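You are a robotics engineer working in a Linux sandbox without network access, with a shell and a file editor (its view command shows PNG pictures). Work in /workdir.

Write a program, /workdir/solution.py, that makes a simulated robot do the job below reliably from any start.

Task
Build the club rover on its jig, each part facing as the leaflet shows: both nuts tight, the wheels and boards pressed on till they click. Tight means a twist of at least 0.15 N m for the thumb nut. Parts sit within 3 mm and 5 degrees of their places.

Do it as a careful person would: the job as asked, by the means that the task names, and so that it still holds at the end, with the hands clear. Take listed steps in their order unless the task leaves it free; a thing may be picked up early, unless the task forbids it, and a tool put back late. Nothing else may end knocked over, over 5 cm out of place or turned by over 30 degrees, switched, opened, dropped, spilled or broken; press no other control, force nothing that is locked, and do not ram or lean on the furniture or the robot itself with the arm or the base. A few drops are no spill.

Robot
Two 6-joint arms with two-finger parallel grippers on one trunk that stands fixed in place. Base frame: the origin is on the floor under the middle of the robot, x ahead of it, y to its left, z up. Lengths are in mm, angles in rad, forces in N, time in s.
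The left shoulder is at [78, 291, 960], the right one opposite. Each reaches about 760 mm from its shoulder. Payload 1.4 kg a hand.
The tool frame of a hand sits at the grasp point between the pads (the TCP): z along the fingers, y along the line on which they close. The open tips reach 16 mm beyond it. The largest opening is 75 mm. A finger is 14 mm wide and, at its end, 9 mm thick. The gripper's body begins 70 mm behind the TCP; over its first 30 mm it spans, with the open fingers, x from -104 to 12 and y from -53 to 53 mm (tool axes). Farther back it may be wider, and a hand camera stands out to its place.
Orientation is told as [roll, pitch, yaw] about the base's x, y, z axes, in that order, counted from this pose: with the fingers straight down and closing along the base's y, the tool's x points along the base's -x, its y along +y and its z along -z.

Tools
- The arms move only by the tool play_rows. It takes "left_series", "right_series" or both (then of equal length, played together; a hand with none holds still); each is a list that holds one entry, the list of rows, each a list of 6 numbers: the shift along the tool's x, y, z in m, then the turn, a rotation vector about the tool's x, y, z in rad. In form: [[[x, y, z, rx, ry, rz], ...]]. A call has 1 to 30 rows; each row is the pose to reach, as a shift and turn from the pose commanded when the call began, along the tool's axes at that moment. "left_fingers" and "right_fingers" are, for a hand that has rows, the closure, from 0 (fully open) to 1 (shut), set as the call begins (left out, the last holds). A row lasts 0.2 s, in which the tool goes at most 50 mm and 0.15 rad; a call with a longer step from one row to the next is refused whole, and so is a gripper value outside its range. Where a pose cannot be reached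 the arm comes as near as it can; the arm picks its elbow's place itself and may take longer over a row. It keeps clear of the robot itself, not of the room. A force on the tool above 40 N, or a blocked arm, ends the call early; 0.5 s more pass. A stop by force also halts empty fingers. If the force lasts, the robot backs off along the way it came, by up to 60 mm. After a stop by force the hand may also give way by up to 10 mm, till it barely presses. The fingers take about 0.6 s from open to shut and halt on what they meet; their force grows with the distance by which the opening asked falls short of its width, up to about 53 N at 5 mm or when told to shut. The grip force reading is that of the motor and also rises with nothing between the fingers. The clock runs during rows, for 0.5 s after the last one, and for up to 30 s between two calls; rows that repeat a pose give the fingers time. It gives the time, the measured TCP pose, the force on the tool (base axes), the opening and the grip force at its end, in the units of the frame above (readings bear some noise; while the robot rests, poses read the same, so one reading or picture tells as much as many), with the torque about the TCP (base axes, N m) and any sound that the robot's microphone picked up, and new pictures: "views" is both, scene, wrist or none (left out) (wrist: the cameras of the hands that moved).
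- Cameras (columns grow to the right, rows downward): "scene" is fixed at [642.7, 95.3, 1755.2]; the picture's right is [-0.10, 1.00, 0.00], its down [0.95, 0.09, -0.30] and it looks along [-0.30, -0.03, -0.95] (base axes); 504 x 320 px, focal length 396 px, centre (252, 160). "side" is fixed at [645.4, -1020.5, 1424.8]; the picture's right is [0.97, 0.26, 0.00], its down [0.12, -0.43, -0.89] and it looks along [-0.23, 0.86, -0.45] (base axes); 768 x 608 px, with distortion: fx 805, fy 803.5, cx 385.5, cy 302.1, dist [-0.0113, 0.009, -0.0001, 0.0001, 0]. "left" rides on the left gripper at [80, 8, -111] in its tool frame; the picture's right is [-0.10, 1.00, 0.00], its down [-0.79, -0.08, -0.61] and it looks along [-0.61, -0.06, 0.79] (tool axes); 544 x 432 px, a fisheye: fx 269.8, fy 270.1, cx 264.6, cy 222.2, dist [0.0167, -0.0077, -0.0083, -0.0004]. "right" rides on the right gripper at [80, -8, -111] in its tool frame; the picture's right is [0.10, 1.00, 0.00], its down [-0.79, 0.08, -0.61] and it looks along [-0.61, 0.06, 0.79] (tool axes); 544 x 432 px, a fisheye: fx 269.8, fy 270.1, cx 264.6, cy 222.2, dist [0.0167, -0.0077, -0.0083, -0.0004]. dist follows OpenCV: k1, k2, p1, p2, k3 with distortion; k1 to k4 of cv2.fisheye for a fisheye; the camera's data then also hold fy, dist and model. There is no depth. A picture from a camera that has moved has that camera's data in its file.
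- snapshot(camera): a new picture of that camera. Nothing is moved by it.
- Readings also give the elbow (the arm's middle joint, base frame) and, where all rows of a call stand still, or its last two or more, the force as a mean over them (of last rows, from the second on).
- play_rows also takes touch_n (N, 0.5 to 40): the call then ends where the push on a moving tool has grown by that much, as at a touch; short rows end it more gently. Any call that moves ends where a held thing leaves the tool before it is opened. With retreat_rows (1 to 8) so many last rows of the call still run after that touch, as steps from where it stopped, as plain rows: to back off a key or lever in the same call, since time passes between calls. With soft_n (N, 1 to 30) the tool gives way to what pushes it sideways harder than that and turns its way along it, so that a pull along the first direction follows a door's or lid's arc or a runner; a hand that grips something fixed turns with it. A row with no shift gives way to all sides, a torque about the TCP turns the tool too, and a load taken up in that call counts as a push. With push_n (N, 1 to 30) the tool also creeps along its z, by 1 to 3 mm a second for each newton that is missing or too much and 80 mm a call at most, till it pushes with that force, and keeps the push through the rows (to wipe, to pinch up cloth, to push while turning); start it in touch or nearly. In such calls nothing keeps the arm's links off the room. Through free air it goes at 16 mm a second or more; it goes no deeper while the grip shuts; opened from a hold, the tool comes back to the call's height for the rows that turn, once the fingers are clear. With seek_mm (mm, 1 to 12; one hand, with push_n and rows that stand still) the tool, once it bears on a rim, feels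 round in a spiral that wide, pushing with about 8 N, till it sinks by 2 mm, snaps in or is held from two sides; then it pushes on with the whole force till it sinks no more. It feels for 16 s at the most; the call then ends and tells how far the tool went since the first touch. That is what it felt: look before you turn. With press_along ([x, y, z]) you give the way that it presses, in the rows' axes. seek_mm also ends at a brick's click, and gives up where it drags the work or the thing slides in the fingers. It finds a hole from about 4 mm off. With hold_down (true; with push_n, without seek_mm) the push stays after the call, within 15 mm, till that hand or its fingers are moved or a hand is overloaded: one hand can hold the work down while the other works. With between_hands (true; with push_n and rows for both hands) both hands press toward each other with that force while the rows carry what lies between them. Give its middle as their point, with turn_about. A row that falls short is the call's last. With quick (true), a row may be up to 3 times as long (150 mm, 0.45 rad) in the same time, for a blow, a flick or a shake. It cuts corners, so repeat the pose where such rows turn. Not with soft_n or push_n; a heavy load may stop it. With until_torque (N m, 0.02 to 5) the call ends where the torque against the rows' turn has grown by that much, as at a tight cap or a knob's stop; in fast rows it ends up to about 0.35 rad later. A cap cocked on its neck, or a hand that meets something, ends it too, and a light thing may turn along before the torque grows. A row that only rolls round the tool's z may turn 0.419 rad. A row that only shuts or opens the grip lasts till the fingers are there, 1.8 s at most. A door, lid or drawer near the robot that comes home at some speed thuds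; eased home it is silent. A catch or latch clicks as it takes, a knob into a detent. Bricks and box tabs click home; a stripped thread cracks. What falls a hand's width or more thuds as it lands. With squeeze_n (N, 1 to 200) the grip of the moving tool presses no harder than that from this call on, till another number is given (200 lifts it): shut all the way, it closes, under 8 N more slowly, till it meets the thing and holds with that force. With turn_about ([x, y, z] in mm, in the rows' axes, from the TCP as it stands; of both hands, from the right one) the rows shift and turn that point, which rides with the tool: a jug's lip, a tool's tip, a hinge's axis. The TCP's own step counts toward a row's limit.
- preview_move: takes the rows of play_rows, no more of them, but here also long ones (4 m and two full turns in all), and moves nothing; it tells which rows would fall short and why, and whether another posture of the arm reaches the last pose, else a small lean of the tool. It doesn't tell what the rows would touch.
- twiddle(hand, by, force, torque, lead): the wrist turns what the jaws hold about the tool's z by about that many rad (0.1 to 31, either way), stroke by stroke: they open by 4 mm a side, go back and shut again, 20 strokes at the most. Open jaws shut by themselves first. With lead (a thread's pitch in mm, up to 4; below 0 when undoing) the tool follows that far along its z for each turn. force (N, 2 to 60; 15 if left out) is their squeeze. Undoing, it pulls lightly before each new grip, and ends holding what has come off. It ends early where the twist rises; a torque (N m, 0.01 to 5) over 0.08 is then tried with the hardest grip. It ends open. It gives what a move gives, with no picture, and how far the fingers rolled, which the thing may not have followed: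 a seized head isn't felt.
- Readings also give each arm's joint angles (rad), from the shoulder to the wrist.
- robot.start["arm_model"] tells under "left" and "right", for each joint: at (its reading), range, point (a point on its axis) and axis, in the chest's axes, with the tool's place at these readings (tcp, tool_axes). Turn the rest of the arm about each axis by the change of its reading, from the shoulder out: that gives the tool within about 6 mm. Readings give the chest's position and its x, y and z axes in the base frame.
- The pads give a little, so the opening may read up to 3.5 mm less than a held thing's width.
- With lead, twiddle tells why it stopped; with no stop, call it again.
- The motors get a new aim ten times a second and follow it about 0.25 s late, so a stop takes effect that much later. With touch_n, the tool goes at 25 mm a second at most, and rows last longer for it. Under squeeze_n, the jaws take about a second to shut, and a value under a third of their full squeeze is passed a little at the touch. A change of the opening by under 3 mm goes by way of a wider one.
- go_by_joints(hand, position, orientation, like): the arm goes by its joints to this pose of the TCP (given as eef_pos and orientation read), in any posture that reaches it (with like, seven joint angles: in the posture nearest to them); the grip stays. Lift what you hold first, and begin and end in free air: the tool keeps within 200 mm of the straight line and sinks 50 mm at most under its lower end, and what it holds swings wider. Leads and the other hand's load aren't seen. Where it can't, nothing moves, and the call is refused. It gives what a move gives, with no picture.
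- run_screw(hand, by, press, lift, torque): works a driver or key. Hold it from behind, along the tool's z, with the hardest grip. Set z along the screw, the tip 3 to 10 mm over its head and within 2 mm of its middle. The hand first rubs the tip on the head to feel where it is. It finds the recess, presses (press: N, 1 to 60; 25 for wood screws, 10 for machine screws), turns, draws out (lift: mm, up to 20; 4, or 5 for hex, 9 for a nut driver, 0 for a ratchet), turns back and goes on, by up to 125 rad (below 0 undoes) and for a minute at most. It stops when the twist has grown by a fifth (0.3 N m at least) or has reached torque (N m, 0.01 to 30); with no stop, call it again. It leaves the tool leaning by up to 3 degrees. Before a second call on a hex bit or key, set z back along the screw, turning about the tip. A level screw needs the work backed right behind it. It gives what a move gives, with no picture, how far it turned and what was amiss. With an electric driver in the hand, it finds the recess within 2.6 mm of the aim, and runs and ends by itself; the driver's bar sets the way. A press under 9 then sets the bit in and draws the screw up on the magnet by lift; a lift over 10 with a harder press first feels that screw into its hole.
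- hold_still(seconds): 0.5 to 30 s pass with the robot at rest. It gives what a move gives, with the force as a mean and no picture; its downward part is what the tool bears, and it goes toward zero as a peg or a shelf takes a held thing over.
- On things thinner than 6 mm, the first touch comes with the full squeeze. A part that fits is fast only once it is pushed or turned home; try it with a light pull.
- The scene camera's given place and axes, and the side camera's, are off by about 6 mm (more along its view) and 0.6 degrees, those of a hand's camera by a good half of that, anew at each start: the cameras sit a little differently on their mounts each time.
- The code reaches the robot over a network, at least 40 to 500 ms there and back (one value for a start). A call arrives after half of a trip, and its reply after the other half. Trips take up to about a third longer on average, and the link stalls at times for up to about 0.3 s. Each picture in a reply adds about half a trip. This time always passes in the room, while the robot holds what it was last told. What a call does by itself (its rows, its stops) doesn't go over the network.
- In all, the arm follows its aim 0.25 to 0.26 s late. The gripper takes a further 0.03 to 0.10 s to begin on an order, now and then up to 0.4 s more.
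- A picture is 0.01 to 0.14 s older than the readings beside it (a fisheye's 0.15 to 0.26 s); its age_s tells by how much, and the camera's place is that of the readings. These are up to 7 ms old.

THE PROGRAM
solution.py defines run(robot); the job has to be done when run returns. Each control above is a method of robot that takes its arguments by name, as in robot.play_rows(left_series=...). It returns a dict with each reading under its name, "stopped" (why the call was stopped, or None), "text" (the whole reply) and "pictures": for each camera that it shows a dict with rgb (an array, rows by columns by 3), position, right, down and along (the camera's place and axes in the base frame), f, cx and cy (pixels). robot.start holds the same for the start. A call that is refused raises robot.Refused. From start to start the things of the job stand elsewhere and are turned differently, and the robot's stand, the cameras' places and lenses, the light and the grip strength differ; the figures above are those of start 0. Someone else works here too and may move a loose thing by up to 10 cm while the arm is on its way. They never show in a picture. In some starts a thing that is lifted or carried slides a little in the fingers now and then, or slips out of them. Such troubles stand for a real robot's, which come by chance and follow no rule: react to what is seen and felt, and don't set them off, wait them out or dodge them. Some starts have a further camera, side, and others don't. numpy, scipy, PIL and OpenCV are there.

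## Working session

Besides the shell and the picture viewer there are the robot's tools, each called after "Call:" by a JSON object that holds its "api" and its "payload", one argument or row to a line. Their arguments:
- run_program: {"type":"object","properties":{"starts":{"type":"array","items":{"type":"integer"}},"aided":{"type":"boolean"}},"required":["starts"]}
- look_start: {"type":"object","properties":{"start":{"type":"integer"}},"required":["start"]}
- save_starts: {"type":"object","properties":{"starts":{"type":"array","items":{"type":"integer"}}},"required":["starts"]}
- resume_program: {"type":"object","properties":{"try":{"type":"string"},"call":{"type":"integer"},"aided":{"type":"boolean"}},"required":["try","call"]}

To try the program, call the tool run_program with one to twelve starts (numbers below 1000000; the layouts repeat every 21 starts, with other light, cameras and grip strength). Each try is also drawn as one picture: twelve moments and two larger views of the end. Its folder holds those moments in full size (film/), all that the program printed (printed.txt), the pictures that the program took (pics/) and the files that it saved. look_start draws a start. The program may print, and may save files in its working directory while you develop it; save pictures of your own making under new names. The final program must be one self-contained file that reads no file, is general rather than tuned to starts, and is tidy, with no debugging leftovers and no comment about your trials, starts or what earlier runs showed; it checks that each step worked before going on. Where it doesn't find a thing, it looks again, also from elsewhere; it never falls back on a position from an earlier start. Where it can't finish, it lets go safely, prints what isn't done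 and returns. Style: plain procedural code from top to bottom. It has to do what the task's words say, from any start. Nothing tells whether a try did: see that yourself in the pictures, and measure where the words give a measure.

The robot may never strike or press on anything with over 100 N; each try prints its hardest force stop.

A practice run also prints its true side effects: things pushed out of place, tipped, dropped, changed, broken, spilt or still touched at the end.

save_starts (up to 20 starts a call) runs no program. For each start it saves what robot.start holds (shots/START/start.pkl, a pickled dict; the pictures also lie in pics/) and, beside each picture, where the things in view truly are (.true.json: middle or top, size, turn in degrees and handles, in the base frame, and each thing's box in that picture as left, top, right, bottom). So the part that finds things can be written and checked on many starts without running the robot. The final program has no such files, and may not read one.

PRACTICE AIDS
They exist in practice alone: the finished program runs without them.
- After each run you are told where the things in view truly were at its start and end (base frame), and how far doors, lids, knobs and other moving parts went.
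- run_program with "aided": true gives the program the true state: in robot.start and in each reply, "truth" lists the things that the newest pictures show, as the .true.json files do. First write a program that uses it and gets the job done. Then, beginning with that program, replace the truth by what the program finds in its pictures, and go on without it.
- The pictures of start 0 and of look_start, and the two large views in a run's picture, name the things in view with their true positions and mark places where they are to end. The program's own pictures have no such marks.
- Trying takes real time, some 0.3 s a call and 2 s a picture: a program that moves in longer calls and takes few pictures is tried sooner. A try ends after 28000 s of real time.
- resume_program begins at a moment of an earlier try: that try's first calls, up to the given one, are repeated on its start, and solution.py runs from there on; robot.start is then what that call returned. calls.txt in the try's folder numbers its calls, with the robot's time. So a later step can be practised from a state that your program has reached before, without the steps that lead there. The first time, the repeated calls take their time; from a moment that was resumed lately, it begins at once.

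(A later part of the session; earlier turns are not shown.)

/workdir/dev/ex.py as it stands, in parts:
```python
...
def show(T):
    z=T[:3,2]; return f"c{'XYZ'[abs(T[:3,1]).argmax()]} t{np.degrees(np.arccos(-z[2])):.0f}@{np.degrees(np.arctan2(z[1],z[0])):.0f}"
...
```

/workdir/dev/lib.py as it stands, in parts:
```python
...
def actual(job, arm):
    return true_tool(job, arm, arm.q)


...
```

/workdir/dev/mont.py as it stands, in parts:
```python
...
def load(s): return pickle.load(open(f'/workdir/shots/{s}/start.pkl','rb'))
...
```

View /workdir/v/a.png

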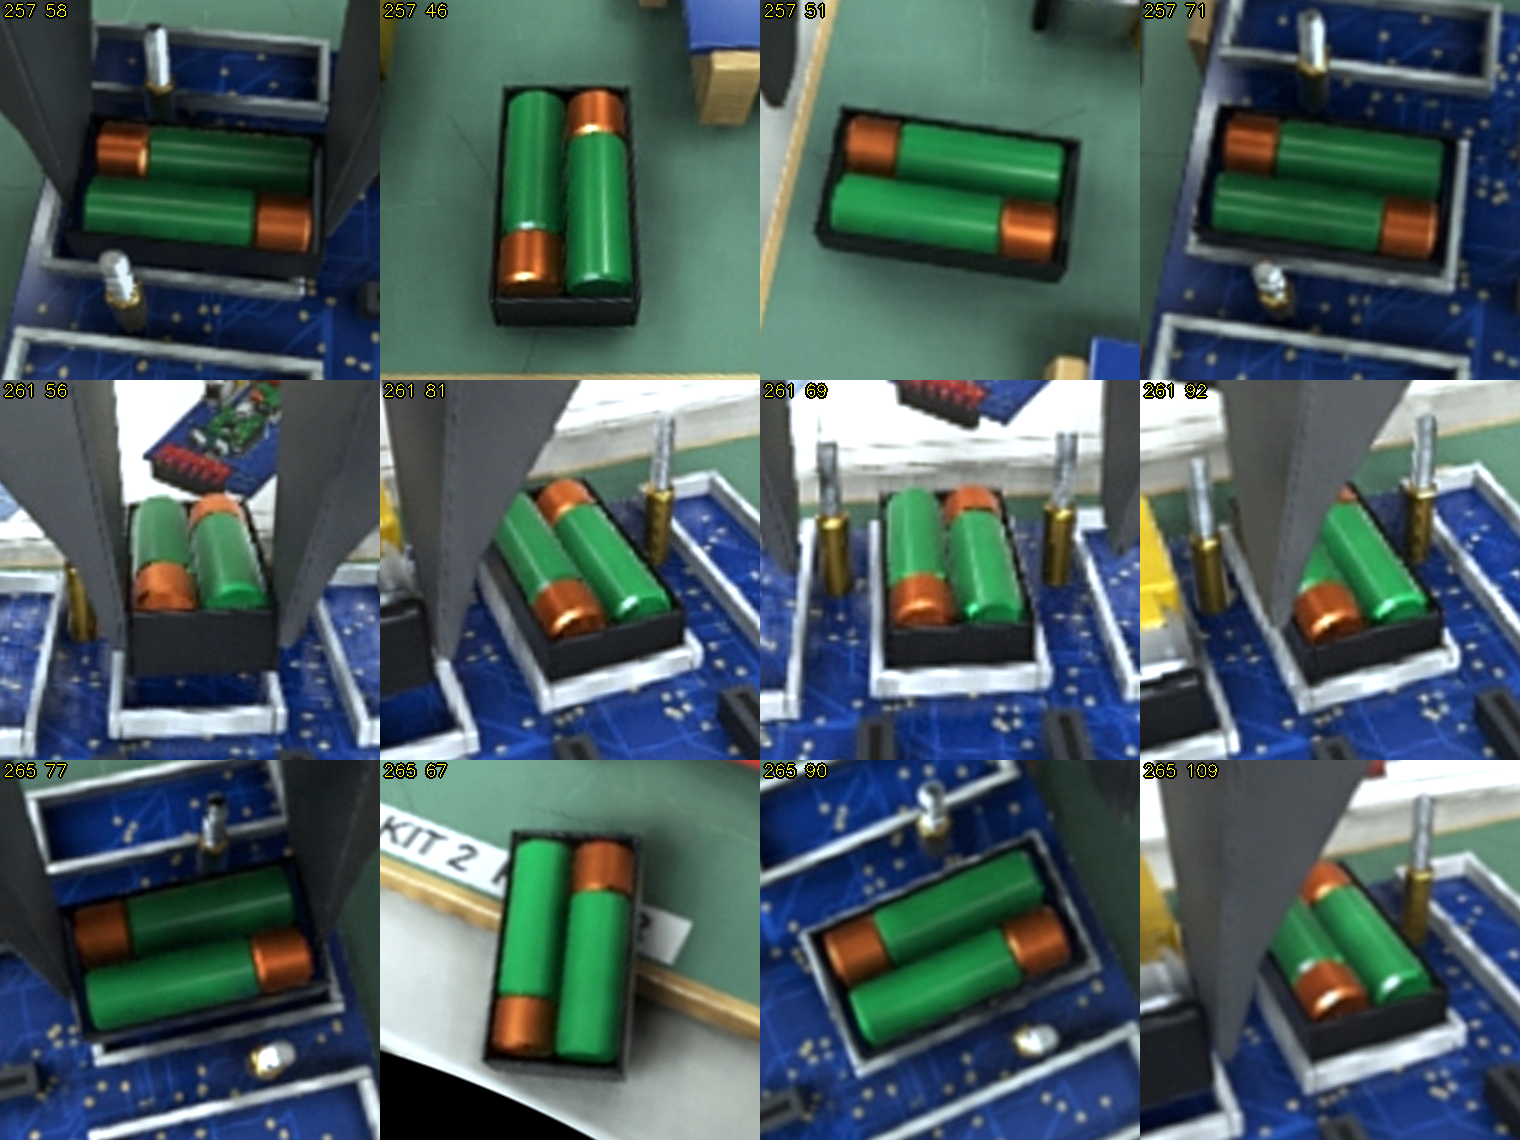

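```bash
cd /workdir/dev; export OMP_NUM_THREADS=1 OPENBLAS_NUM_THREADS=1; grep CKPT /workdir/runs/047_start257/log.txt | tr '\n' ' '; echo; cat > t35.py <<'E'
from ex import *
T=pickle.load(open(f'/workdir/runs/{sys.argv[1]}/trace.pkl','rb')); a,b=int(sys.argv[2]),int(sys.argv[3])
for e in T:
    if a<=e.n<=b: print(e.n,e.who[:12].ljust(12),e.actual[:3,3].round(1),show(e.actual),'q',e.q.round(2),'cmd',(e.cmd-e.actual)[:3,3].round(1),'g',e.gap,'W',e.w[:3].round(0),e.w[3:].round(2))
E
python3 t35.py 047_start257 178 218
```

```text
CKPT 0 30 t 68.2 CKPT E 30 t 68.2 CKPT 1 72 t 187.4 CKPT 2 102 t 254.2 CKPT 3 123 t 294.0 CKPT 4 145 t 342.4 CKPT 5 278 t 666.6 CKPT 6 396 t 997.8 CKPT 7 423 t 1041.6 CKPT 8 444 t 1080.7 CKPT 9 467 t 1132.0 CKPT 10 624 t 1495.8 CKPT 11 718 t 1706.9 
178 travel<trave [ -3.2  54.9 848.9] cY t35@-180 q [ 0.21  1.15  0.59  1.19 -0.66 -1.28] cmd [1.2 0.8 2.8] g 37.5 W [-2. 16. -0.] [-0.18 -0.03  0.03]
180 creep<tighte [-11.7  56.5 838.8] cY t35@180 q [ 0.22  1.18  0.56  1.17 -0.66 -1.27] cmd [-1.6 -0.2 -2.6] g 37.5 W [  4. -16.  -1.] [0.14 0.05 0.02]
181 creep<hover< [-21.9  56.5 827.9] cY t35@180 q [ 0.24  1.19  0.59  1.12 -0.66 -1.24] cmd [-0.6 -0.3 -2.9] g 37.5 W [0. 0. 1.] [-0.04 -0.01  0.04]
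182 creep<hover< [-21.3  56.5 825.1] cY t35@180 q [ 0.24  1.19  0.59  1.11 -0.66 -1.24] cmd [-1.3 -0.6 -1.4] g 37.5 W [ 1. -6. -1.] [0.04 0.04 0.04]
183 stay<stroke< [-22.9  55.  825.1] cY t35@-180 q [ 0.24  1.19  0.6   1.11 -0.67 -1.24] cmd [ 0.3  0.9 -1.3] g 21.2 W [ 1. -0.  1.] [ 0.06  0.02 -0.  ]
184 stroke<tight [-30.3  52.5 825. ] cX t34@49 q [0.46 1.08 0.81 0.95 0.48 1.15] cmd [ 1.2 -4.2 -7.3] g 21.4 W [-3.  6.  0.] [-0.06 -0.11  0.06]
185 stroke<tight [-24.7  61.2 829.6] cY t35@178 q [ 0.24  1.19  0.58  1.1  -0.66 -1.24] cmd [ 1.7 -5.5 -5.8] g 38.1 W [  1. -17.  -0.] [ 0.11  0.01 -0.04]
186 creep<hover< [-22.7  53.4 822.6] cY t35@-179 q [ 0.25  1.2   0.59  1.12 -0.66 -1.24] cmd [ 0.7  0.2 -0.8] g 38.0 W [ 0. -3.  0.] [ 0.02  0.02 -0.02]
187 creep<hover< [-22.9  54.3 820.9] cY t35@-179 q [ 0.24  1.2   0.6   1.11 -0.66 -1.24] cmd [1.2 0.5 1.9] g 38.0 W [-1.  2.  1.] [-0.14 -0.07 -0.03]
188 stay<stroke< [-23.   55.1 821.1] cY t35@-180 q [ 0.24  1.2   0.59  1.11 -0.66 -1.24] cmd [ 1.3 -0.3  1.7] g 21.6 W [ 1. -7.  0.] [0.01 0.07 0.01]
189 stroke<tight [-22.7  49.3 818.2] cY t34@166 q [ 0.26  1.    1.01  0.74 -0.59 -0.92] cmd [0. 0. 0.] g 21.7 W [-3. 14.  2.] [-0.23 -0.07  0.01]
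190 stroke<tight [-20.1  51.2 817. ] cY t35@-179 q [ 0.24  1.18  0.64  1.09 -0.66 -1.24] cmd [-1.3  4.4  7.6] g 38.1 W [  2. -14.  -0.] [ 0.09  0.01 -0.03]
191 creep<hover< [-19.2  48.  817.4] cY t34@-177 q [ 0.24  1.21  0.59  1.14 -0.66 -1.24] cmd [-2.9  9.3 10.4] g 38.0 W [  1. -12.  -1.] [ 0.1  -0.01  0.03]
192 creep<hover< [-20.5  50.7 819.1] cY t35@-178 q [ 0.24  1.21  0.57  1.15 -0.66 -1.24] cmd [-3.  10.2 12.2] g 38.0 W [  1. -10.   1.] [ 0.05 -0.01  0.01]
193 stay<stroke< [-19.9  54.1 817.4] cY t35@-179 q [ 0.24  1.21  0.59  1.12 -0.66 -1.24] cmd [-3.5  6.8 13.9] g 21.3 W [ 0. -2. -0.] [ 0.17  0.15 -0.01]
194 stroke<tight [-20.6  53.4 813.9] cY t34@179 q [ 0.24  1.16  0.69  1.04 -0.65 -1.22] cmd [0. 0. 0.] g 21.3 W [  3. -14.   0.] [ 0.05 -0.    0.02]
195 stroke<tight [-23.2  59.4 829.2] cY t36@179 q [ 0.24  1.21  0.56  1.12 -0.67 -1.22] cmd [-1.   3.8  4.8] g 38.5 W [-2. 12. -0.] [-0.12  0.    0.04]
196 creep<hover< [-22.5  55.4 821.8] cY t35@180 q [ 0.24  1.19  0.61  1.09 -0.67 -1.22] cmd [-1.3  6.4 10.4] g 38.5 W [-1.  7. -1.] [-0.05 -0.02  0.01]
197 creep<hover< [-22.3  57.7 827.2] cY t35@179 q [ 0.24  1.19  0.59  1.11 -0.67 -1.23] cmd [-1.4  4.4  6.4] g 38.5 W [-3. 18.  0.] [-0.13 -0.02 -0.06]
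198 stay<stroke< [-22.8  55.4 826.5] cY t35@180 q [ 0.24  1.19  0.6   1.11 -0.67 -1.23] cmd [-0.8  6.6  7.1] g 21.0 W [-0.  3. -0.] [ 0.12 -0.   -0.05]
199 stroke<tight [-32.   52.1 824.9] cX t34@48 q [0.46 1.11 0.76 0.99 0.48 1.17] cmd [ 2.8 -3.8 -7.5] g 21.0 W [  7. -14.  -0.] [-0.07  0.02  0.11]
200 stroke<tight [-23.6  59.3 834.9] cY t35@178 q [ 0.24  1.16  0.62  1.09 -0.66 -1.24] cmd [ 0.1  2.1 -2.3] g 38.4 W [  3. -19.  -1.] [ 0.14  0.01 -0.02]
201 creep<hover< [-22.4  56.3 823.9] cY t35@-180 q [ 0.24  1.2   0.57  1.12 -0.66 -1.24] cmd [-0.5  3.8  4.3] g 38.4 W [  3. -16.  -0.] [ 0.16  0.05 -0.  ]
202 stay<stroke< [-23.   56.2 824.6] cY t35@-180 q [ 0.24  1.2   0.57  1.12 -0.66 -1.24] cmd [0.1 3.9 3.6] g 21.6 W [-1.  5.  1.] [ 0.03 -0.06 -0.01]
203 stroke<tight [-29.8  53.3 823. ] cX t34@47 q [0.46 1.12 0.74 1.01 0.48 1.18] cmd [ 0.7 -5.  -5.9] g 21.6 W [  9. -15.  -0.] [ 0.11 -0.1   0.08]
204 stroke<tight [-23.3  58.1 832.2] cY t35@178 q [ 0.24  1.16  0.63  1.08 -0.66 -1.24] cmd [ 0.5  1.8 -3.7] g 37.4 W [  3. -20.  -2.] [ 0.12  0.01 -0.  ]
205 creep<hover< [-22.2  55.3 822.5] cY t35@-179 q [ 0.24  1.22  0.56  1.14 -0.66 -1.24] cmd [-0.2  3.7  2.7] g 37.4 W [  2. -11.  -1.] [0.07 0.05 0.02]
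206 stay<stroke< [-23.   56.  822.4] cY t35@-180 q [ 0.24  1.22  0.56  1.13 -0.66 -1.24] cmd [0.7 3.  2.8] g 21.1 W [-1.  4.  1.] [-0.01 -0.07  0.02]
207 stroke<tight [-31.5  53.4 821.6] cX t34@47 q [0.46 1.12 0.74 1.   0.48 1.18] cmd [ 1.8 -1.7  1.2] g 21.1 W [ 5. -7. -0.] [0.18 0.04 0.1 ]
208 stroke<tight [-23.5  59.7 827.4] cY t35@178 q [ 0.24  1.19  0.6   1.09 -0.66 -1.24] cmd [ 1.1 -0.4 -1.4] g 38.3 W [  2. -15.  -1.] [ 0.09  0.12 -0.05]
209 creep<hover< [-22.3  52.6 819.6] cY t35@-179 q [ 0.24  1.2   0.61  1.11 -0.66 -1.24] cmd [0.5 5.2 4.8] g 38.3 W [  3. -17.  -1.] [ 0.13 -0.   -0.07]
210 creep<hover< [-22.5  56.8 826.8] cY t35@-180 q [ 0.24  1.21  0.56  1.14 -0.66 -1.24] cmd [ 0.8  2.6 -0.4] g 38.3 W [ 1. -5. -0.] [ 0.03  0.01 -0.05]
211 stay<stroke< [-22.4  55.9 825.5] cY t35@180 q [ 0.24  1.19  0.6   1.11 -0.66 -1.24] cmd [0.7 3.4 1. ] g 21.5 W [-0. -1.  1.] [-0.07 -0.04  0.  ]
212 stroke<tight [-31.2  53.6 824.7] cX t34@48 q [0.46 1.11 0.75 1.   0.49 1.17] cmd [ 1.5 -1.9 -2.2] g 21.5 W [  9. -14.  -1.] [0.06 0.11 0.12]
213 stroke<tight [-22.   57.9 829. ] cY t35@179 q [ 0.24  1.17  0.62  1.09 -0.66 -1.24] cmd [ 0.5  1.1 -3.8] g 38.3 W [  3. -19.  -2.] [0.14 0.01 0.01]
214 creep<hover< [-21.7  53.8 820.1] cY t35@-179 q [ 0.24  1.21  0.59  1.12 -0.66 -1.24] cmd [0.1 4.3 2.8] g 38.3 W [  2. -14.  -2.] [ 0.09  0.02 -0.  ]
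215 creep<hover< [-22.   54.3 817.5] cY t35@-179 q [ 0.24  1.21  0.59  1.12 -0.66 -1.24] cmd [0.2 4.8 7.1] g 38.3 W [-4. 18. -2.] [-0.2   0.04 -0.02]
216 stay<stroke< [-22.4  55.7 821.3] cY t35@-180 q [ 0.24  1.21  0.58  1.12 -0.66 -1.24] cmd [0.6 3.5 3.3] g 21.3 W [ 1. -4. -0.] [-0.07 -0.01  0.  ]
217 stroke<tight [-21.   45.9 814.5] cY t34@169 q [ 0.26  1.02  0.99  0.78 -0.59 -0.95] cmd [0. 0. 0.] g 21.3 W [ 0. -5.  1.] [ 0.15 -0.05 -0.05]
218 stroke<tight [-20.7  50.  817.6] cY t34@-179 q [ 0.24  1.17  0.68  1.08 -0.65 -1.26] cmd [-1.2  9.8  9.8] g 38.3 W [  3. -15.  -1.] [0.08 0.02 0.02]
```

```bash
cd /workdir/dev; grep CKPT /workdir/runs/047_start272/log.txt | tr '\n' ' '; grep -A24 '## left wheel' /workdir/runs/047_start272/log.txt | cut -c1-260 | head -36
```

```text
CKPT 0 34 t 99.0 CKPT E 49 t 158.6 CKPT 1 74 t 206.8 CKPT 2 98 t 254.6 CKPT 3 150 t 374.5 CKPT 4 207 t 474.0 CKPT 5 300 t 735.0 CKPT 6 390 t 983.2 CKPT 7 565 t 1269.7 CKPT 8 614 t 1365.5 CKPT 9 718 t 1573.0 CKPT 10 772 t 1683.2 CKPT 11 858 t 1876.9 ## left wheel left 56 cY t19@8 cY t25@-35 1.5 t 983.2
 refit 0.69 [0.95 0.72 2.03] True [ 0.1  0.3 -0.1  2.5 -0.2 -0.4] close [0.7 0.4 0. ] gap 54.7 56
 grip 0.63 209 [-0.1 -0.1 -0.7  0.1  0.1  0.3]
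 watch 310 0.4 [ 0.2  0.9 -0.3] grip 0.59 346 [-0.7  0.4  0.2 -0.5 -0.2 -0.3]
  hover [-9.4  0.2 -0.3 -0.2 -0.1 -0.1]  [-5.   0.4  0.5]  [-4.9  0.1 -0.3]  [-4.8 -0.1  0.1]  [-5.  -0.  -0.6]  [-5.2  0.6  1.1]  [-4.2 -2.1 -1.7]  False
 grip 0.58 351 [ 0.6 -0.3  0.1  0.2  0.4 -0.3]
  hover [-9.7 -0.2  1.1 -0.2 -0.1  0.1]  [-6.3 -0.5 -1.7]  [-6.3 -0.4 -0.7]  [-6.3 -0.6 -1.2]  [-6.2 -0.6 -0.7]  [-6.6  0.  -1.3]  [-6.8  0.4 -0.5]  [-6.1 -1.4 -1.3]  False
 grip 0.56 350 [ 0.1 -0.  -0.1 -0.1 -0.1 -0.2]
  hover [-10.8  -0.2   1.    0.   -0.1   0. ]  [-6.5 -0.6  2.6]  [-6.7 -0.3  2.2]  [-6.8 -0.3  1.8]  [-6.5 -0.8 -0.2]  [-6.9 -0.3 -0.9]  [-6.7  0.1  3.4]  [-6.4 -0.4 -1.5]  False
 grip 0.56 356 [ 0.1 -0.  -0.1 -0.  -0.2  0. ]
  hover [-9.8  0.  -0.5  0.1 -0.1 -0.2]  [-6.6 -0.6 -1.2]  [-6.7 -0.5 -0.8]  [-6.6 -0.7 -0.7]  [-7.3  0.8 -1.4]  [-6.7 -0.1 -0.2]  [-6.3 -0.6 -0.5]  False
 grip 0.58 353 [-0.1  0.   0.1  0.2  0.1  0. ]
  hover [-9.9  0.6  1.1 -0.1  0.2  0.1]  [-6.7  0.8  4.3]  [-7.   1.   0.4]  [-6.6  0.8  0.8]  [-6.6  0.7 -0.3]  [-6.9  1.1  3.3]  [-6.7  0.2 -1.2]  False
 grip 0.58 356 [-0.  -0.   0.   0.1  0.  -0. ]
  hover [-9.9  0.1  1.3 -0.1 -0.1 -0. ]  [-6.4  0.5  1.4]  [-6.5  0.6  0.9]  [-6.6 -0.   0.7]  [-6.7  0.3 -0.7]  [-6.6  0.5  1.4]  [-6.6 -0.6 -0.8]  False
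 grip 0.56 355 [-0.  -0.   0.1  0.   0.1 -0.1]
  hover [-10.5  -1.1  -0.8   0.1   0.   -0. ]  [-6.3  0.1  4. ]  [-6.7  0.3  3.1]  [-6.6  0.3  2.7]  [-6.6  0.4  0.5]  [-6.2 -2.4  1.3]  [-7.6 -0.4  0.1]  [-7.5  1.2  4.4]  [-5.6 -2.5 -2.1]  False
 grip 0.59 352 [ 0.  -0.  -0.1  0.  -0.1  0.3]
  hover [-10.1   1.6  -0.1  -0.   -0.    0.1]  [-6.5  0.7 -0.2]  [-6.4  0.5 -0.9]  [-6.4  0.2 -0.9]  [-6.5  0.2 -0.4]  [-6.7  0.5 -1.5]  [-6.8  0.6  2.6]  [-6.4 -0.4 -1.1]  False
the left wheel does not go in; trying again
 grip 0.65 212 [-0.1 -0.2  0.  -0.1  0.3  0.1]
 closely left wheel [-120.  -10.  778.] [0.73 1.52 1.8 ]
## left wheel left 56 cY t30@-21 cY t33@-25 1.3 t 1188.5
 refit 0.7 [1.   0.65 2.38] True [ 0.  -0.  -0.   0.  -0.   0.1] close [-0.8 -0.2 -0.1] gap 54.1 56
 grip 0.6 221 [ 0.9 -0.1  0.7 -0.2  0.2  0.3]
 watch 310 0.9 [-0.1  0.8 -0.5] grip 0.61 246 [-0.7  0.5  0.4 -0.4 -0.2  0.4]
  hover [-11.1  -0.1  -0.4   0.    0.   -0.1]  [-6.2  0.  -0.8]  [-6.4 -0.1 -0.9]  [-6.3 -0.3 -1.1]  [-6.9  0.7 -1.9]  [-6.1  0.  -0.6]  [-6.1 -1.7 -2.8]  False
 grip 0.62 246 [ 0.7 -0.4 -0.2 -0.5  0.2 -0.2]
  hover [-10.4  -0.2   0.4  -0.1   0.    0.1]  [-7.  -0.   1.9]  [-7.3 -0.   1.3]  [-7.2 -0.4  0.9]  [-7.3 -0.3  0.1]  [-7.5  1.   3.7]  [-7.2 -1.  -1.7]  False
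 grip 0.62 247 [ 0.1  0.  -0.2 -0.2 -0.3 -0.1]
  hover [-10.4  -0.    1.8   0.1   0.1   0.1]  [-6.9 -1.   2.1]  [-7.5 -0.4  1.1]  [-6.3 -2.  -0.8]  [-4.4 -0.2 -0.5]  [-3.2 -0.8 -0.2]  [-1.  -2.4 -1.3]  True
 >> 559 ['heard: snap']   push 2.0 [ 0.  -2.5 -0.7] snap
 END 0.61 [0.3 1.2 0.3] chassis [ 1.  -0.1 -0.7] ['snap']
CKPT 7 565 t 1269.7
## right wheel right 16 cX t56@90 LIFT 3.2 t 1269.7
 refit 0.66 [0.87 0.47 0.26] True [ 0.  -0.3  0.3  1.2 -0.5 -0.4] close [0.3 0.1 0.6] gap 15.1 16
```

```bash
cd /workdir; ls; ls dev; wc -l dev/src/*; cat dev/src/l_turn.py
```

```text
dev
pics
runs
shots
solution.py
start0
v
W.pkl
__pycache__
a.txt
b.txt
ba.pkl
ba.py
ba2.pkl
ba2.py
build.py
c2.py
cam.py
ch.pkl
crop.py
dv.py
e1.py
e2.py
e3.py
e4.py
e5.py
e6.py
e_tmp.py
ed.py
ex.py
f_ch.py
f_g.py
f_g2.py
f_g3.py
f_k.py
f_m.py
f_p.py
f_w.py
f_w2.py
full.py
j_plan_push.bak
kin.py
leaf.pkl
lg.sh
lib.py
mfit.py
mkposes.py
mksol.py
mont.py
o1.py
o2.py
pl.py
sm.py
src
st.py
sub.py
t1.py
t10.py
t11.py
t12.py
t13.py
t14.py
t15.py
t16.py
t17.py
t18.py
t2.py
t20.py
t21.py
t22.py
t23.py
t24.py
t25.py
t26.py
t27.py
t28.py
t29.py
t3.py
t30.py
t31.py
t32.py
t33.py
t34.py
t35.py
t36.py
t37.py
t38.py
t39.py
t4.py
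t5.py
t6.py
t7.py
t8.py
t9.py
t_cal.py
t_cal2.py
t_dir.py
t_jig.py
t_m.py
t_reach.py
t_x.py
tab.py
tr.py
tri.py
vis.py
vw.py
xp.py
   201 dev/src/a_geom.py
   108 dev/src/b_solid.py
    76 dev/src/c_models.py
   190 dev/src/c_parts.py
    72 dev/src/d_track.py
   194 dev/src/e_calib.py
    81 dev/src/g_clear.py
   277 dev/src/h_move.py
    86 dev/src/i_find.py
   319 dev/src/i_search.py
   256 dev/src/j_plan.py
   355 dev/src/k_handle.py
    75 dev/src/l_turn.py
   128 dev/src/m_main.py
  2418 total


# ---------------------------------------------------------------- tightening a nut

NUT_OPENING, NUT_TWIST, THREAD_PITCH = 38.0, 0.22, 0.8


def plan_strokes(job, part):
    """The arm and grasp that can turn a nut farthest, with the nut's poses along one clockwise stroke."""
    maps, grasps = height_map(job, [part]), grasps_for(NUT)
    seat = job.chassis @ shift(0, 0, 2.5) @ part.home
    poses, best = seat @ turn(2, -np.radians(np.arange(0, 720, 6))), None
    for arm in job.arms.values():
        cost, tools = grasp_table(job, arm, grasps, poses[:60], maps, (NUT_OPENING - 22.7) / 2, (0, 0, 6))
        cost, swing = np.r_[cost, cost], np.tile(solve(job, arm, tools)[0][..., 5], (2, 1))
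        for length in range(24, 5, -1):
            windows = np.lib.stride_tricks.sliding_window_view(np.arange(120), length)[:60]
            total = cost[windows].mean(1) + cost[windows].max(1) / 2 + 40 / length
            total[np.abs(np.diff(swing[windows], axis=1)).max(1) > 0.5] = np.inf
            first, grasp = np.unravel_index(total.argmin(), total.shape)
            if total[first, grasp] < (best.cost if best else np.inf):
                best = Record(cost=total[first, grasp], arm=arm, grasp=grasps.poses[grasp], poses=poses[windows[first]])
    if best is None:
        raise Trouble(f"no hand can turn the {part.name}")
    return best


def stroke(job, arm, plan, height, push):
    """Turns the nut through one stroke and swings the open fingers back. Gives the angle turned, and whether the twist stopped it."""
    sweep = np.radians(6) * (len(plan.poses) - 1)
    angles = np.linspace(0, sweep, int(sweep / 0.135) + 2)
    nuts = shift(0, 0, height) @ job.chassis @ plan.start @ turn(2, -angles)
    q = joints_for(job, arm, nuts @ plan.grasp)
    for attempt in range(4):
        if attempt or np.abs((actual(job, arm) - nuts[0] @ plan.grasp)[:3, 3]).max() > 2.2:
            hover(job, arm, nuts[0] @ plan.grasp, 2.2, 2 + attempt)
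        stay(job, arm, 2, 0, squeeze_n=50)
        if 19 < arm.gap < 25:
            break
        print(" miss", arm.gap, end="")  #dbg
        stay(job, arm, 2, NUT_OPENING)
    else:
        raise Trouble("the nut is not between the fingers")
    rows = q + np.linspace(1, 0, len(q))[:, None] * arm.lead + [force_offset(job, arm, row, nuts[0, :3, 3], -push * UP) for row in q]
    reply = play(job, arm, rows[1:], until_torque=NUT_TWIST)
    reached = norm(q - arm.q).argmin()
    print(f" [{np.degrees(angles[reached]):.0f} {wrench(job, arm)[5]:.2f} g{arm.gap} z{(actual(job, arm) - nuts[reached] @ plan.grasp)[2, 3]:.1f}{' STOP' * bool(reply['stopped'])}]", end="")  #dbg
    back = (q + np.linspace(1, 0, len(q))[:, None] * arm.lead)[:reached:2][::-1]
    play(job, arm, np.r_[[q[reached]] * 2, back, q[:1] + arm.lead], NUT_OPENING, quick=True)
    learn_lead(job, arm, q[0], 0.4)
    return angles[reached], bool(reply["stopped"])


def tighten(job, part):
    """Turns a nut down, stroke by stroke, until it has twice in a row withstood the twist."""
    plan = plan_strokes(job, part)
    arm, plan.start = plan.arm, inverse(job.chassis) @ plan.poses[0]
    standoff = plan.poses[0] @ plan.grasp @ shift(0, 0, -STANDOFF)
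    print("## tighten", arm.hand, show(standoff), len(plan.poses) * 6, "t", job.robot.last["time_s"])  #dbg
    park(job, job.arms[OTHER[arm.hand]])
    travel_to(job, arm, standoff, NUT_OPENING)
    refit_chassis(job, [look(job, arm)])
    creep(job, arm, standoff @ shift(0, 0, STANDOFF - 14))
    turned, withstood, height = 0, 0, way_to_go(job, part)
    while withstood < (2 if turned > 9 * np.pi or height < 2 else 4) and turned < 18 * np.pi:
        left = np.clip(height - 2.3 - THREAD_PITCH * turned / (2 * np.pi), 0, 2.5)
        angle, stopped = stroke(job, arm, plan, left, 1.5 if turned < 6 and height > 3 else 0.3)
        turned, withstood = turned + angle, (withstood + 1) * stopped
    creep(job, arm, standoff, 5)
    print(" TIGHT", round(turned / 2 / np.pi, 1), "t", job.robot.last["time_s"])  #dbg
    part.pose, part.fast = job.chassis @ shift(0, 0, 1) @ part.home, withstood >= 2
    views = [look(job, arm)]
    views += [view for view in [watch(job, arm, part)] if view]
    refit_chassis(job, views)
    check_place(job, part, views)
```

```bash
cd /workdir; cat dev/src/h_move.py; cat dev/src/m_main.py
```

```text
# ---------------------------------------------------------------- moving

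ARM_BALLS = 11
STIFFNESS = np.array([80, 80, 80, 10, 10, 10]) * 1000.0
REST = {"left": np.array([0.9, -0.15, 1.45, 1.25, 0, 0]), "right": np.array([-0.9, -0.15, 1.45, 1.25, 0, 0])}


def take_readings(job, reply):
    for line in reply["text"].splitlines():
        if line.startswith("heard"):
            job.heard += line.replace(",", " ").split()[1:]
    for arm in job.arms.values():
        arm.q = joint_angles(arm.hand, read_pose(reply, arm.hand))[0]
        arm.gap = reply[arm.hand + "_finger_gap"]
        if arm.held is not None:
            arm.held.pose = actual(job, arm) @ arm.grip


def actual(job, arm):
    return true_tool(job, arm, arm.q)


def aimed(arm):
    return joint_angles(arm.hand, arm.aim)[0]


def commanded(job, arm):
    return true_tool(job, arm, aimed(arm))


def play(job, arm, path, gap=None, **options):
    """Plays rows of joint angles, and opens or shuts the fingers to `gap` as they begin. Gives the last reply."""
    aims = tool_pose(arm.hand, np.array(path))
    if gap is not None:
        options[arm.hand + "_fingers"] = float(np.clip(1 - gap / 75, 0, 1))
    for first in range(0, len(aims), 30):
        batch = aims[first:first + 30]
        rows = to_step(inverse(arm.aim) @ batch) * (0.001, 0.001, 0.001, 1, 1, 1)
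        try:
            reply = job.robot.play_rows(**{arm.hand + "_series": [rows.tolist()]}, **options)
        except job.robot.Refused as refusal:
            raise Trouble(f"a move of the {arm.hand} arm was refused: {refusal}") from refusal
        take_readings(job, reply)
        arm.aim = batch[-1]
        short = [f"{key}: {value}" for key, value in reply.items() if "out of reach" in key]
        if reply["stopped"] or short:
            arm.aim, arm.lost = read_pose(reply, arm.hand), True
        if short or (reply["stopped"] and "until_torque" not in options):
            raise Trouble(f"the {arm.hand} arm was stopped: {reply['stopped'] or short[0]}")
    return reply


def regain_aim(job, arm):
    """After a stop the commanded pose is known only roughly: command the present pose anew."""
    if arm.lost:
        aim = tool_pose(arm.hand, np.clip(arm.q, JOINT_LOW + 0.02, JOINT_HIGH - 0.02))
        angles = Rotation.from_matrix(aim[:3, :3] @ FINGERS_DOWN).as_euler("xyz")
        try:
            take_readings(job, job.robot.go_by_joints(hand=arm.hand, position=aim[:3, 3].tolist(), orientation=angles.tolist()))
            arm.aim, arm.lost = aim, False
        except job.robot.Refused:
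            pass


def timed(hand, path, pace):
    """Rows along a finely spaced path of joint angles: `pace` mm a row at most, easing in and out."""
    tools = tool_pose(hand, path)
    far, angle = apart(tools[:-1], tools[1:])
    run = np.r_[0, np.cumsum(np.max([far / pace, angle / min(8, pace / 3), np.abs(np.diff(path[:, 2])) / 0.12], 0) + 1e-9)]
    count = int(run[-1] + 1.6) + (run[-1] > 1.5)
    steps = np.minimum(np.minimum(0.5 * np.arange(1, count + 1), 0.35 * np.arange(count, 0, -1)), 1)
    at = np.cumsum(steps) / steps.sum() * run[-1]
    return np.stack([np.interp(at, run, angles) for angles in path.T], 1)


def between(start, end, count):
    """Poses on the straight way from one to another, both included."""
    step = to_step(inverse(start) @ end)
    poses = np.tile(EYE, (count, 1, 1))
    shares = np.linspace(0, 1, count)[:, None]
    poses[:, :3, :3], poses[:, :3, 3] = Rotation.from_rotvec(shares * step[3:]).as_matrix(), shares * step[:3]
    return start @ poses


def follow(job, arm, tools, pace=20.0, hold=0, gap=None, **options):
    """Commands the tool along true poses."""
    rows = timed(arm.hand, np.r_[[aimed(arm)], joints_for(job, arm, np.array(tools)[1:])], pace)
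    return play(job, arm, np.r_[rows, [rows[-1]] * hold] if hold else rows, gap, **options)


def glide(job, arm, goal, pace=20.0, hold=0, gap=None, **options):
    return follow(job, arm, between(commanded(job, arm), goal, 12), pace, hold, gap, **options)


def stay(job, arm, rows, gap=None, **options):
    return play(job, arm, [aimed(arm)] * rows, gap, **options)


def joints_for(job, arm, tools):
    q, room = solve(job, arm, tools)
    if np.min(room) < 0.002:
        raise Trouble(f"a pose is out of the {arm.hand} arm's reach")
    return q


def learn_lead(job, arm, q, rate):
    """Learns by how much the command must lead the soft joints. The lead stays small, in case the hand is resting on something."""
    lead = arm.lead + rate * (q - arm.q)
    arm.lead = lead * 16 / max(apart(true_tool(job, arm, q), true_tool(job, arm, q + lead))[0], 16)


def creep(job, arm, goal, rows=4, gap=None):
    """Goes slowly to a pose nearby in free air."""
    q = joints_for(job, arm, goal)
    play(job, arm, np.linspace(aimed(arm), q + arm.lead, rows + 1)[1:], gap)
    learn_lead(job, arm, q, 0.45)


def hover(job, arm, goal, within, tries, spot=EYE):
    """Creeps until a spot on the tool is truly within so many mm of its goal, along each axis."""
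    for _ in range(tries):
        creep(job, arm, goal, int(3 + apart(actual(job, arm), goal)[0] / 8))
        if (np.abs((goal @ spot - actual(job, arm) @ spot)[:3, 3]) <= within).all():
            return True
    return False


def arm_spheres(job, arm, q, as_read=False):
    """Middles (one set for each row of q) and radii of spheres that cover an arm, truly or as its readings have it."""
    errors = arm.errors * (not as_read)
    upper, fore, wrist, flange, tool = link_poses(arm.hand, q + joint_errors(q, errors))
    hand = [(x, y, -75, 36) for x in (-80, -45, -10) for y in (-40, 0, 40)] + [(80, 0, -120, 28), (42, 0, -120, 22), (-44, 0, -125, 52)]
    hand += [(x, side * (arm.gap / 2 + 4), z, r) for side in SIDES for x, z, r in ((0, 9, 8), (-4, -3, 11), (-11, -18, 17), (-26, -36, 28))]
    hand += [(*carry(arm.grip, arm.held.kind.middle), arm.held.kind.radius)] if arm.held is not None else []
    groups = ((upper, [(0, 0, z, 48) for z in (70, 140, 200, 264)]), (fore, [(x, 0, 58, 46) for x in (50, 115, 180, 245)]),
              (wrist, [(0, 0, 74, 48), (-68, 0, 70, 44), (-45, 0, 30, 36)]), (tool, hand))
    middles = np.concatenate([carry(stand_pose(job, arm, errors) @ link, np.array(balls)[:, :3]) for link, balls in groups], -2)
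    return middles, np.concatenate([np.array(balls)[:, 3] for _, balls in groups])


def arms_apart(job, arm, q, other_q, balls=None):
    """Least distance from an arm at each row of q to the other arm, or to that one's first few spheres.

    The robot guards itself by its readings, so these must stay apart as well as the true arms.
    """
    gaps = []
    for as_read in (False, True):
        mine, radii = arm_spheres(job, arm, np.atleast_2d(q), as_read)
        theirs, their_radii = arm_spheres(job, job.arms[OTHER[arm.hand]], np.atleast_2d(other_q), as_read)
        gaps.append((norm(mine[:, :, None] - theirs[:, None, :balls]) - radii[:, None] - their_radii[:balls]).min((1, 2)))
    return np.min(gaps, 0)


def hand_points(arm):
    points = [pad_points(arm.gap)[::4], body_points(arm.gap)]
    return np.concatenate(points + ([carry(arm.grip, arm.held.kind.shape.corners)] if arm.held is not None else []))


def route(job, arm, goal_q):
    """A clear path of joint angles to the goal, or None. Where no plain way is clear, it first leads out of each end's narrows."""
    other, ends_q = job.arms[OTHER[arm.hand]], np.array([aimed(arm), goal_q])
    maps, points, ends = height_map(job, [arm.held, other.held]), hand_points(arm), true_tool(job, arm, ends_q)
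    near, low = arms_apart(job, arm, ends_q, other.q), np.minimum(clearance(maps[0], ends, points), 0)
    wrist_low = wrist_room(job, arm, ends_q, maps[1])

    def is_clear(path):
        tools = true_tool(job, arm, path)
        away = np.array([far + 2 * angle for far, angle in (apart(end, tools) for end in ends)])
        clear = np.where(away.min(0) > 45, clearance(maps[2], tools, points) > 12,
                         clearance(maps[0], tools, points) > np.minimum(away.min(0) / 4, 3) + low[away.argmin(0)] - 1)
        clear &= wrist_room(job, arm, path, maps[1]) > np.minimum((away / 5 + wrist_low[:, None] - 13).min(0), 20)
        return clear & (arms_apart(job, arm, path, other.q) > np.minimum((away / 5 + near[:, None] - 4).min(0), 35))
    random, exits = np.random.default_rng(0), [[q] for q in ends_q]
    for _ in range(5):
        outer = np.array([steps[-1] for steps in exits])
        for rise in (0, 25, 50, 90, 140, None):
            raised, room = solve(job, arm, shift(0, 0, rise or 0) @ true_tool(job, arm, outer))
            raised = np.where(room[:, None] > 0.03, raised, outer - np.eye(6)[1] * (140 if rise is None else rise) / 400)
            tucked = [np.r_[q[0], REST[arm.hand][1:]] for q in raised] if rise is None else []
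            stops = exits[0] + [raised[0]] + tucked + [raised[1]] + exits[1][::-1]
            path = np.concatenate([np.linspace(a, b, int(np.abs(a - b).max() / 0.025) + 2) for a, b in zip(stops, stops[1:])])
            if is_clear(path).all():
                return path
        for steps in exits:
            tried = np.clip(steps[-1] + random.normal(0, 0.11, (80, 6)), JOINT_LOW + (0.05, 0.05, 0.35, 0.05, 0.05, 0.05), JOINT_HIGH - 0.05)
            room = np.minimum(clearance(maps[2], true_tool(job, arm, tried), points), arms_apart(job, arm, tried, other.q))
            room = np.minimum(room, 70) - 30 * norm(tried - steps[-1])
            steps += next(([q] for q in tried[np.argsort(-room)[:25]] if is_clear(np.linspace(steps[-1], q, 12)).all()), [])
    return None


def way_to(job, arm, goal_q):
    """A clear path to these joint angles, or None. The other arm makes way if it must."""
    regain_aim(job, arm)
    other = job.arms[OTHER[arm.hand]]
    path = route(job, arm, goal_q) if arms_apart(job, arm, goal_q, other.q)[0] > 45 or other.held is not None else None
    if path is None and other.held is None and goal_q is not REST[arm.hand] and park(job, other):
        path = route(job, arm, goal_q)
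    return path


def travel(job, arm, goal_q, gap=None):
    path = way_to(job, arm, goal_q)
    if path is None:
        raise Trouble(f"the {arm.hand} arm finds no clear way")
    rows = timed(arm.hand, path, 44)
    play(job, arm, np.r_[rows, rows[-1:]], gap)
    arm.lead = 0.6 * (goal_q - arm.q)


def park(job, arm):
    """Takes an arm out of the way. Tells whether it had to move."""
    away = norm(arm.q - REST[arm.hand]) > 0.1
    if away:
        travel(job, arm, REST[arm.hand])
    return away


def travel_to(job, arm, goal, gap=None):
    travel(job, arm, joints_for(job, arm, goal), gap)


def look(job, arm):
    """A picture from a hand, once the soft arm has come to rest."""
    for _ in range(4):
        time.sleep(0.6)
        picture, before = job.robot.snapshot(camera=arm.hand)["pictures"][arm.hand], actual(job, arm)
        arm.q = joint_angles(arm.hand, camera_pose(picture) @ inverse(arm.mount))[0]
        if apart(before, actual(job, arm))[0] < 4.5:
            break
    if arm.held is not None:
        arm.held.pose = actual(job, arm) @ arm.grip
    view = hand_view(job, arm, picture)
    if arm.held is not None:
        arm.held.pose = actual(job, arm) @ arm.grip
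    return view


def look_from(job, arm, q):
    """The picture from these joint angles, or None if the arm can't get there."""
    try:
        travel(job, arm, q)
    except Trouble:
        return None
    return hands_seen_from(job, look(job, arm))


def viewpoints(job, arm, target, distances):
    """Joint angles at which the hand's camera sees a point from clear air, with the lines of sight."""
    choices = np.arange(0, 360, 15), (-20, -5, 10, 25, 40, 55), distances, (0.1, 0.35, 0.58), (-0.3, 0, 0.3)
    headings, tilts, fars, rises, asides = [values.ravel() for values in np.meshgrid(*choices)]
    tools = turn(2, np.radians(headings)) @ turn(1, -np.radians(tilts)) @ pose_of(FINGERS_DOWN, (0, 0, 0))
    cameras = tools @ mount_pose(arm)
    sights = (cameras @ turn(1, asides) @ turn(0, rises))[:, :3, 2]
    tools[:, :3, 3] = target - sights * fars[:, None] - cameras[:, :3, 3]
    q, room = solve(job, arm, tools)
    on_stand = carry(job.jig @ tools, np.array([(0, 0, 0), (80, 0, -111), (-90, 0, -80)]))[..., 0].min(1) < 205
    good = (room > 0.08) & ~on_stand & (sights[:, 2] < -0.3)
    heights = np.maximum(height_map(job, [arm.held])[2], MAT + 45)
    good[good] = np.minimum(clearance(heights, tools[good], hand_points(arm)), wrist_room(job, arm, q[good], heights)) > 20
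    return q[good], sights[good], fars[good]


def force_offset(job, arm, q, point, force):
    """How far the joints' command must lead for the soft joints to press with a force at a point."""
    tool = true_tool(job, arm, q)
    moved = true_tool(job, arm, q + 1e-4 * np.eye(6)) @ inverse(tool)
    return (carry(moved, point[None])[:, 0] - point) @ force / 1e-4 / STIFFNESS


def start_job(robot):
    job = Record(robot=robot, parts=new_parts(), heard=[], chassis=EYE, setting=SETTING, leaflet=[shift(side * 80, 172, 0) for side in SIDES],
                 arms={hand: new_arm(robot.start, hand) for hand in HANDS})
    job.jig, _ = find_jig(robot.start["pictures"]["scene"])
    return job


# ---------------------------------------------------------------- the job

TRIES = 10


def draw_back(job, arm):
    """Takes a hand a little way back and up from whatever it is near."""
    regain_aim(job, arm)
    tool = actual(job, arm)
    if clearance(height_map(job, [arm.held])[2], tool, hand_points(arm)) < 15:
        back = -arm.held.way * 14 if arm.held is not None and way_to_go(job, arm.held) is not None else -tool[:3, 2] * 20
        for step in (back, back + 15 * UP):
            with suppress(Trouble):
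                creep(job, arm, shift(step) @ tool, 5)


def recover(job):
    """Gets both hands empty and clear after something went wrong."""
    for arm in sorted(job.arms.values(), key=lambda arm: arm.held is not None):
        with suppress(Trouble):
            if arm.held is not None and arm.gap < arm.width - 6:
                part, arm.held = arm.held, None
                lose_sight_of(part)
                part.pose, part.spot[2] = None, MAT + 10
            elif arm.held is not None and way_to_go(job, arm.held) is not None:
                relax(job, arm)
                release(job, arm)
            elif arm.held is None:
                stay(job, arm, 2, min(75, max(arm.gap + 6, 20)))
            draw_back(job, arm)
            if arm.held is not None:
                put_aside(job, arm)
        if arm.held is not None:
            with suppress(Trouble):
                release(job, arm)


def set_back(job, part, trouble):
    print(f"{trouble}; trying again")
    part.tries += 1
    recover(job)
    lose_sight_of(part)


def clear_the_way(job, part):
    """Takes away the loose parts that lie where this one has to pass on its way in."""
    way_in = job.chassis @ between(part.home, shift(-part.way * (part.stroke + 14)) @ part.home, 6)
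    for other in job.parts:
        if other is not part and not other.done and other.pose is not None and way_to_go(job, other) is None:
            if distance_to(part.kind.shape, carry(inverse(way_in) @ other.pose, other.kind.shape.points[::7])).min() < 8:
                locate(job, other)
                fetch(job, other, plan_fetch(job, other))


def build_in(job, part):
    """Works on a part until it is in its place."""
    for _ in range(TRIES):
        try:
            clear_the_way(job, part)
            locate(job, part)
            if part.kind is NUT and way_to_go(job, part) is not None:
                tighten(job, part)
            else:
                move_part(job, part)
        except (Trouble, ValueError) as trouble:
            isinstance(trouble, Trouble) or __import__("traceback").print_exc(file=__import__("sys").stdout)  #dbg
            set_back(job, part, trouble)
        if part.done:
            return
    raise Trouble(f"the {part.name} could not be built in")


def barred_later(job, number):
    """Whether a part is harder to get at once the parts before it are built in than it is now."""
    built = [Record(**{**vars(part), "pose": part.home}) for part in job.parts[:number]]
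    later = plan_fetch(Record(**{**vars(job), "parts": built + job.parts[number:]}), job.parts[number])
    now = plan_fetch(job, job.parts[number]) if later is None or later.true is not None else None
    return now is not None and (later is None or now.cost < later.cost - 0.5)


def fetch_early(job):
    """Takes to the open mat those parts which the half-built rover would bar the hands from."""
    for number, part in enumerate(job.parts):
        for _ in range(3):
            try:
                if part.pose is None:
                    locate(job, part)
                if not barred_later(job, number):
                    break
                locate(job, part)
                fetch(job, part, plan_fetch(job, part))
            except (Trouble, ValueError) as trouble:
                isinstance(trouble, Trouble) or __import__("traceback").print_exc(file=__import__("sys").stdout)  #dbg
                set_back(job, part, trouble)


def look_round(job):
    """Learns how the arms stand and where the parts lie."""
    for arm in job.arms.values():
        park(job, arm)
    views = survey(job, bench_points())
    for arm in job.arms.values():
        calibrate_mount(arm, [view for view in views if view.hand == arm.hand])
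    find_leaflet(job, views)
    find_parts(job, views)
    for part in job.parts:
        if part.pose is None:
            with suppress(Trouble):
                locate(job, part)


def run(robot):
    job = start_job(robot)
    try:
        look_round(job)
        fetch_early(job)
        for part in job.parts:
            build_in(job, part)
    except Exception as trouble:
        print(f"Giving up: {trouble}.")
        recover(job)
    for arm in job.arms.values():
        with suppress(Trouble):
            park(job, arm)
    missing = [part.name for part in job.parts if not part.done]
    print("Not done: " + ", ".join(missing) + "." if missing else "The rover is built.")
```

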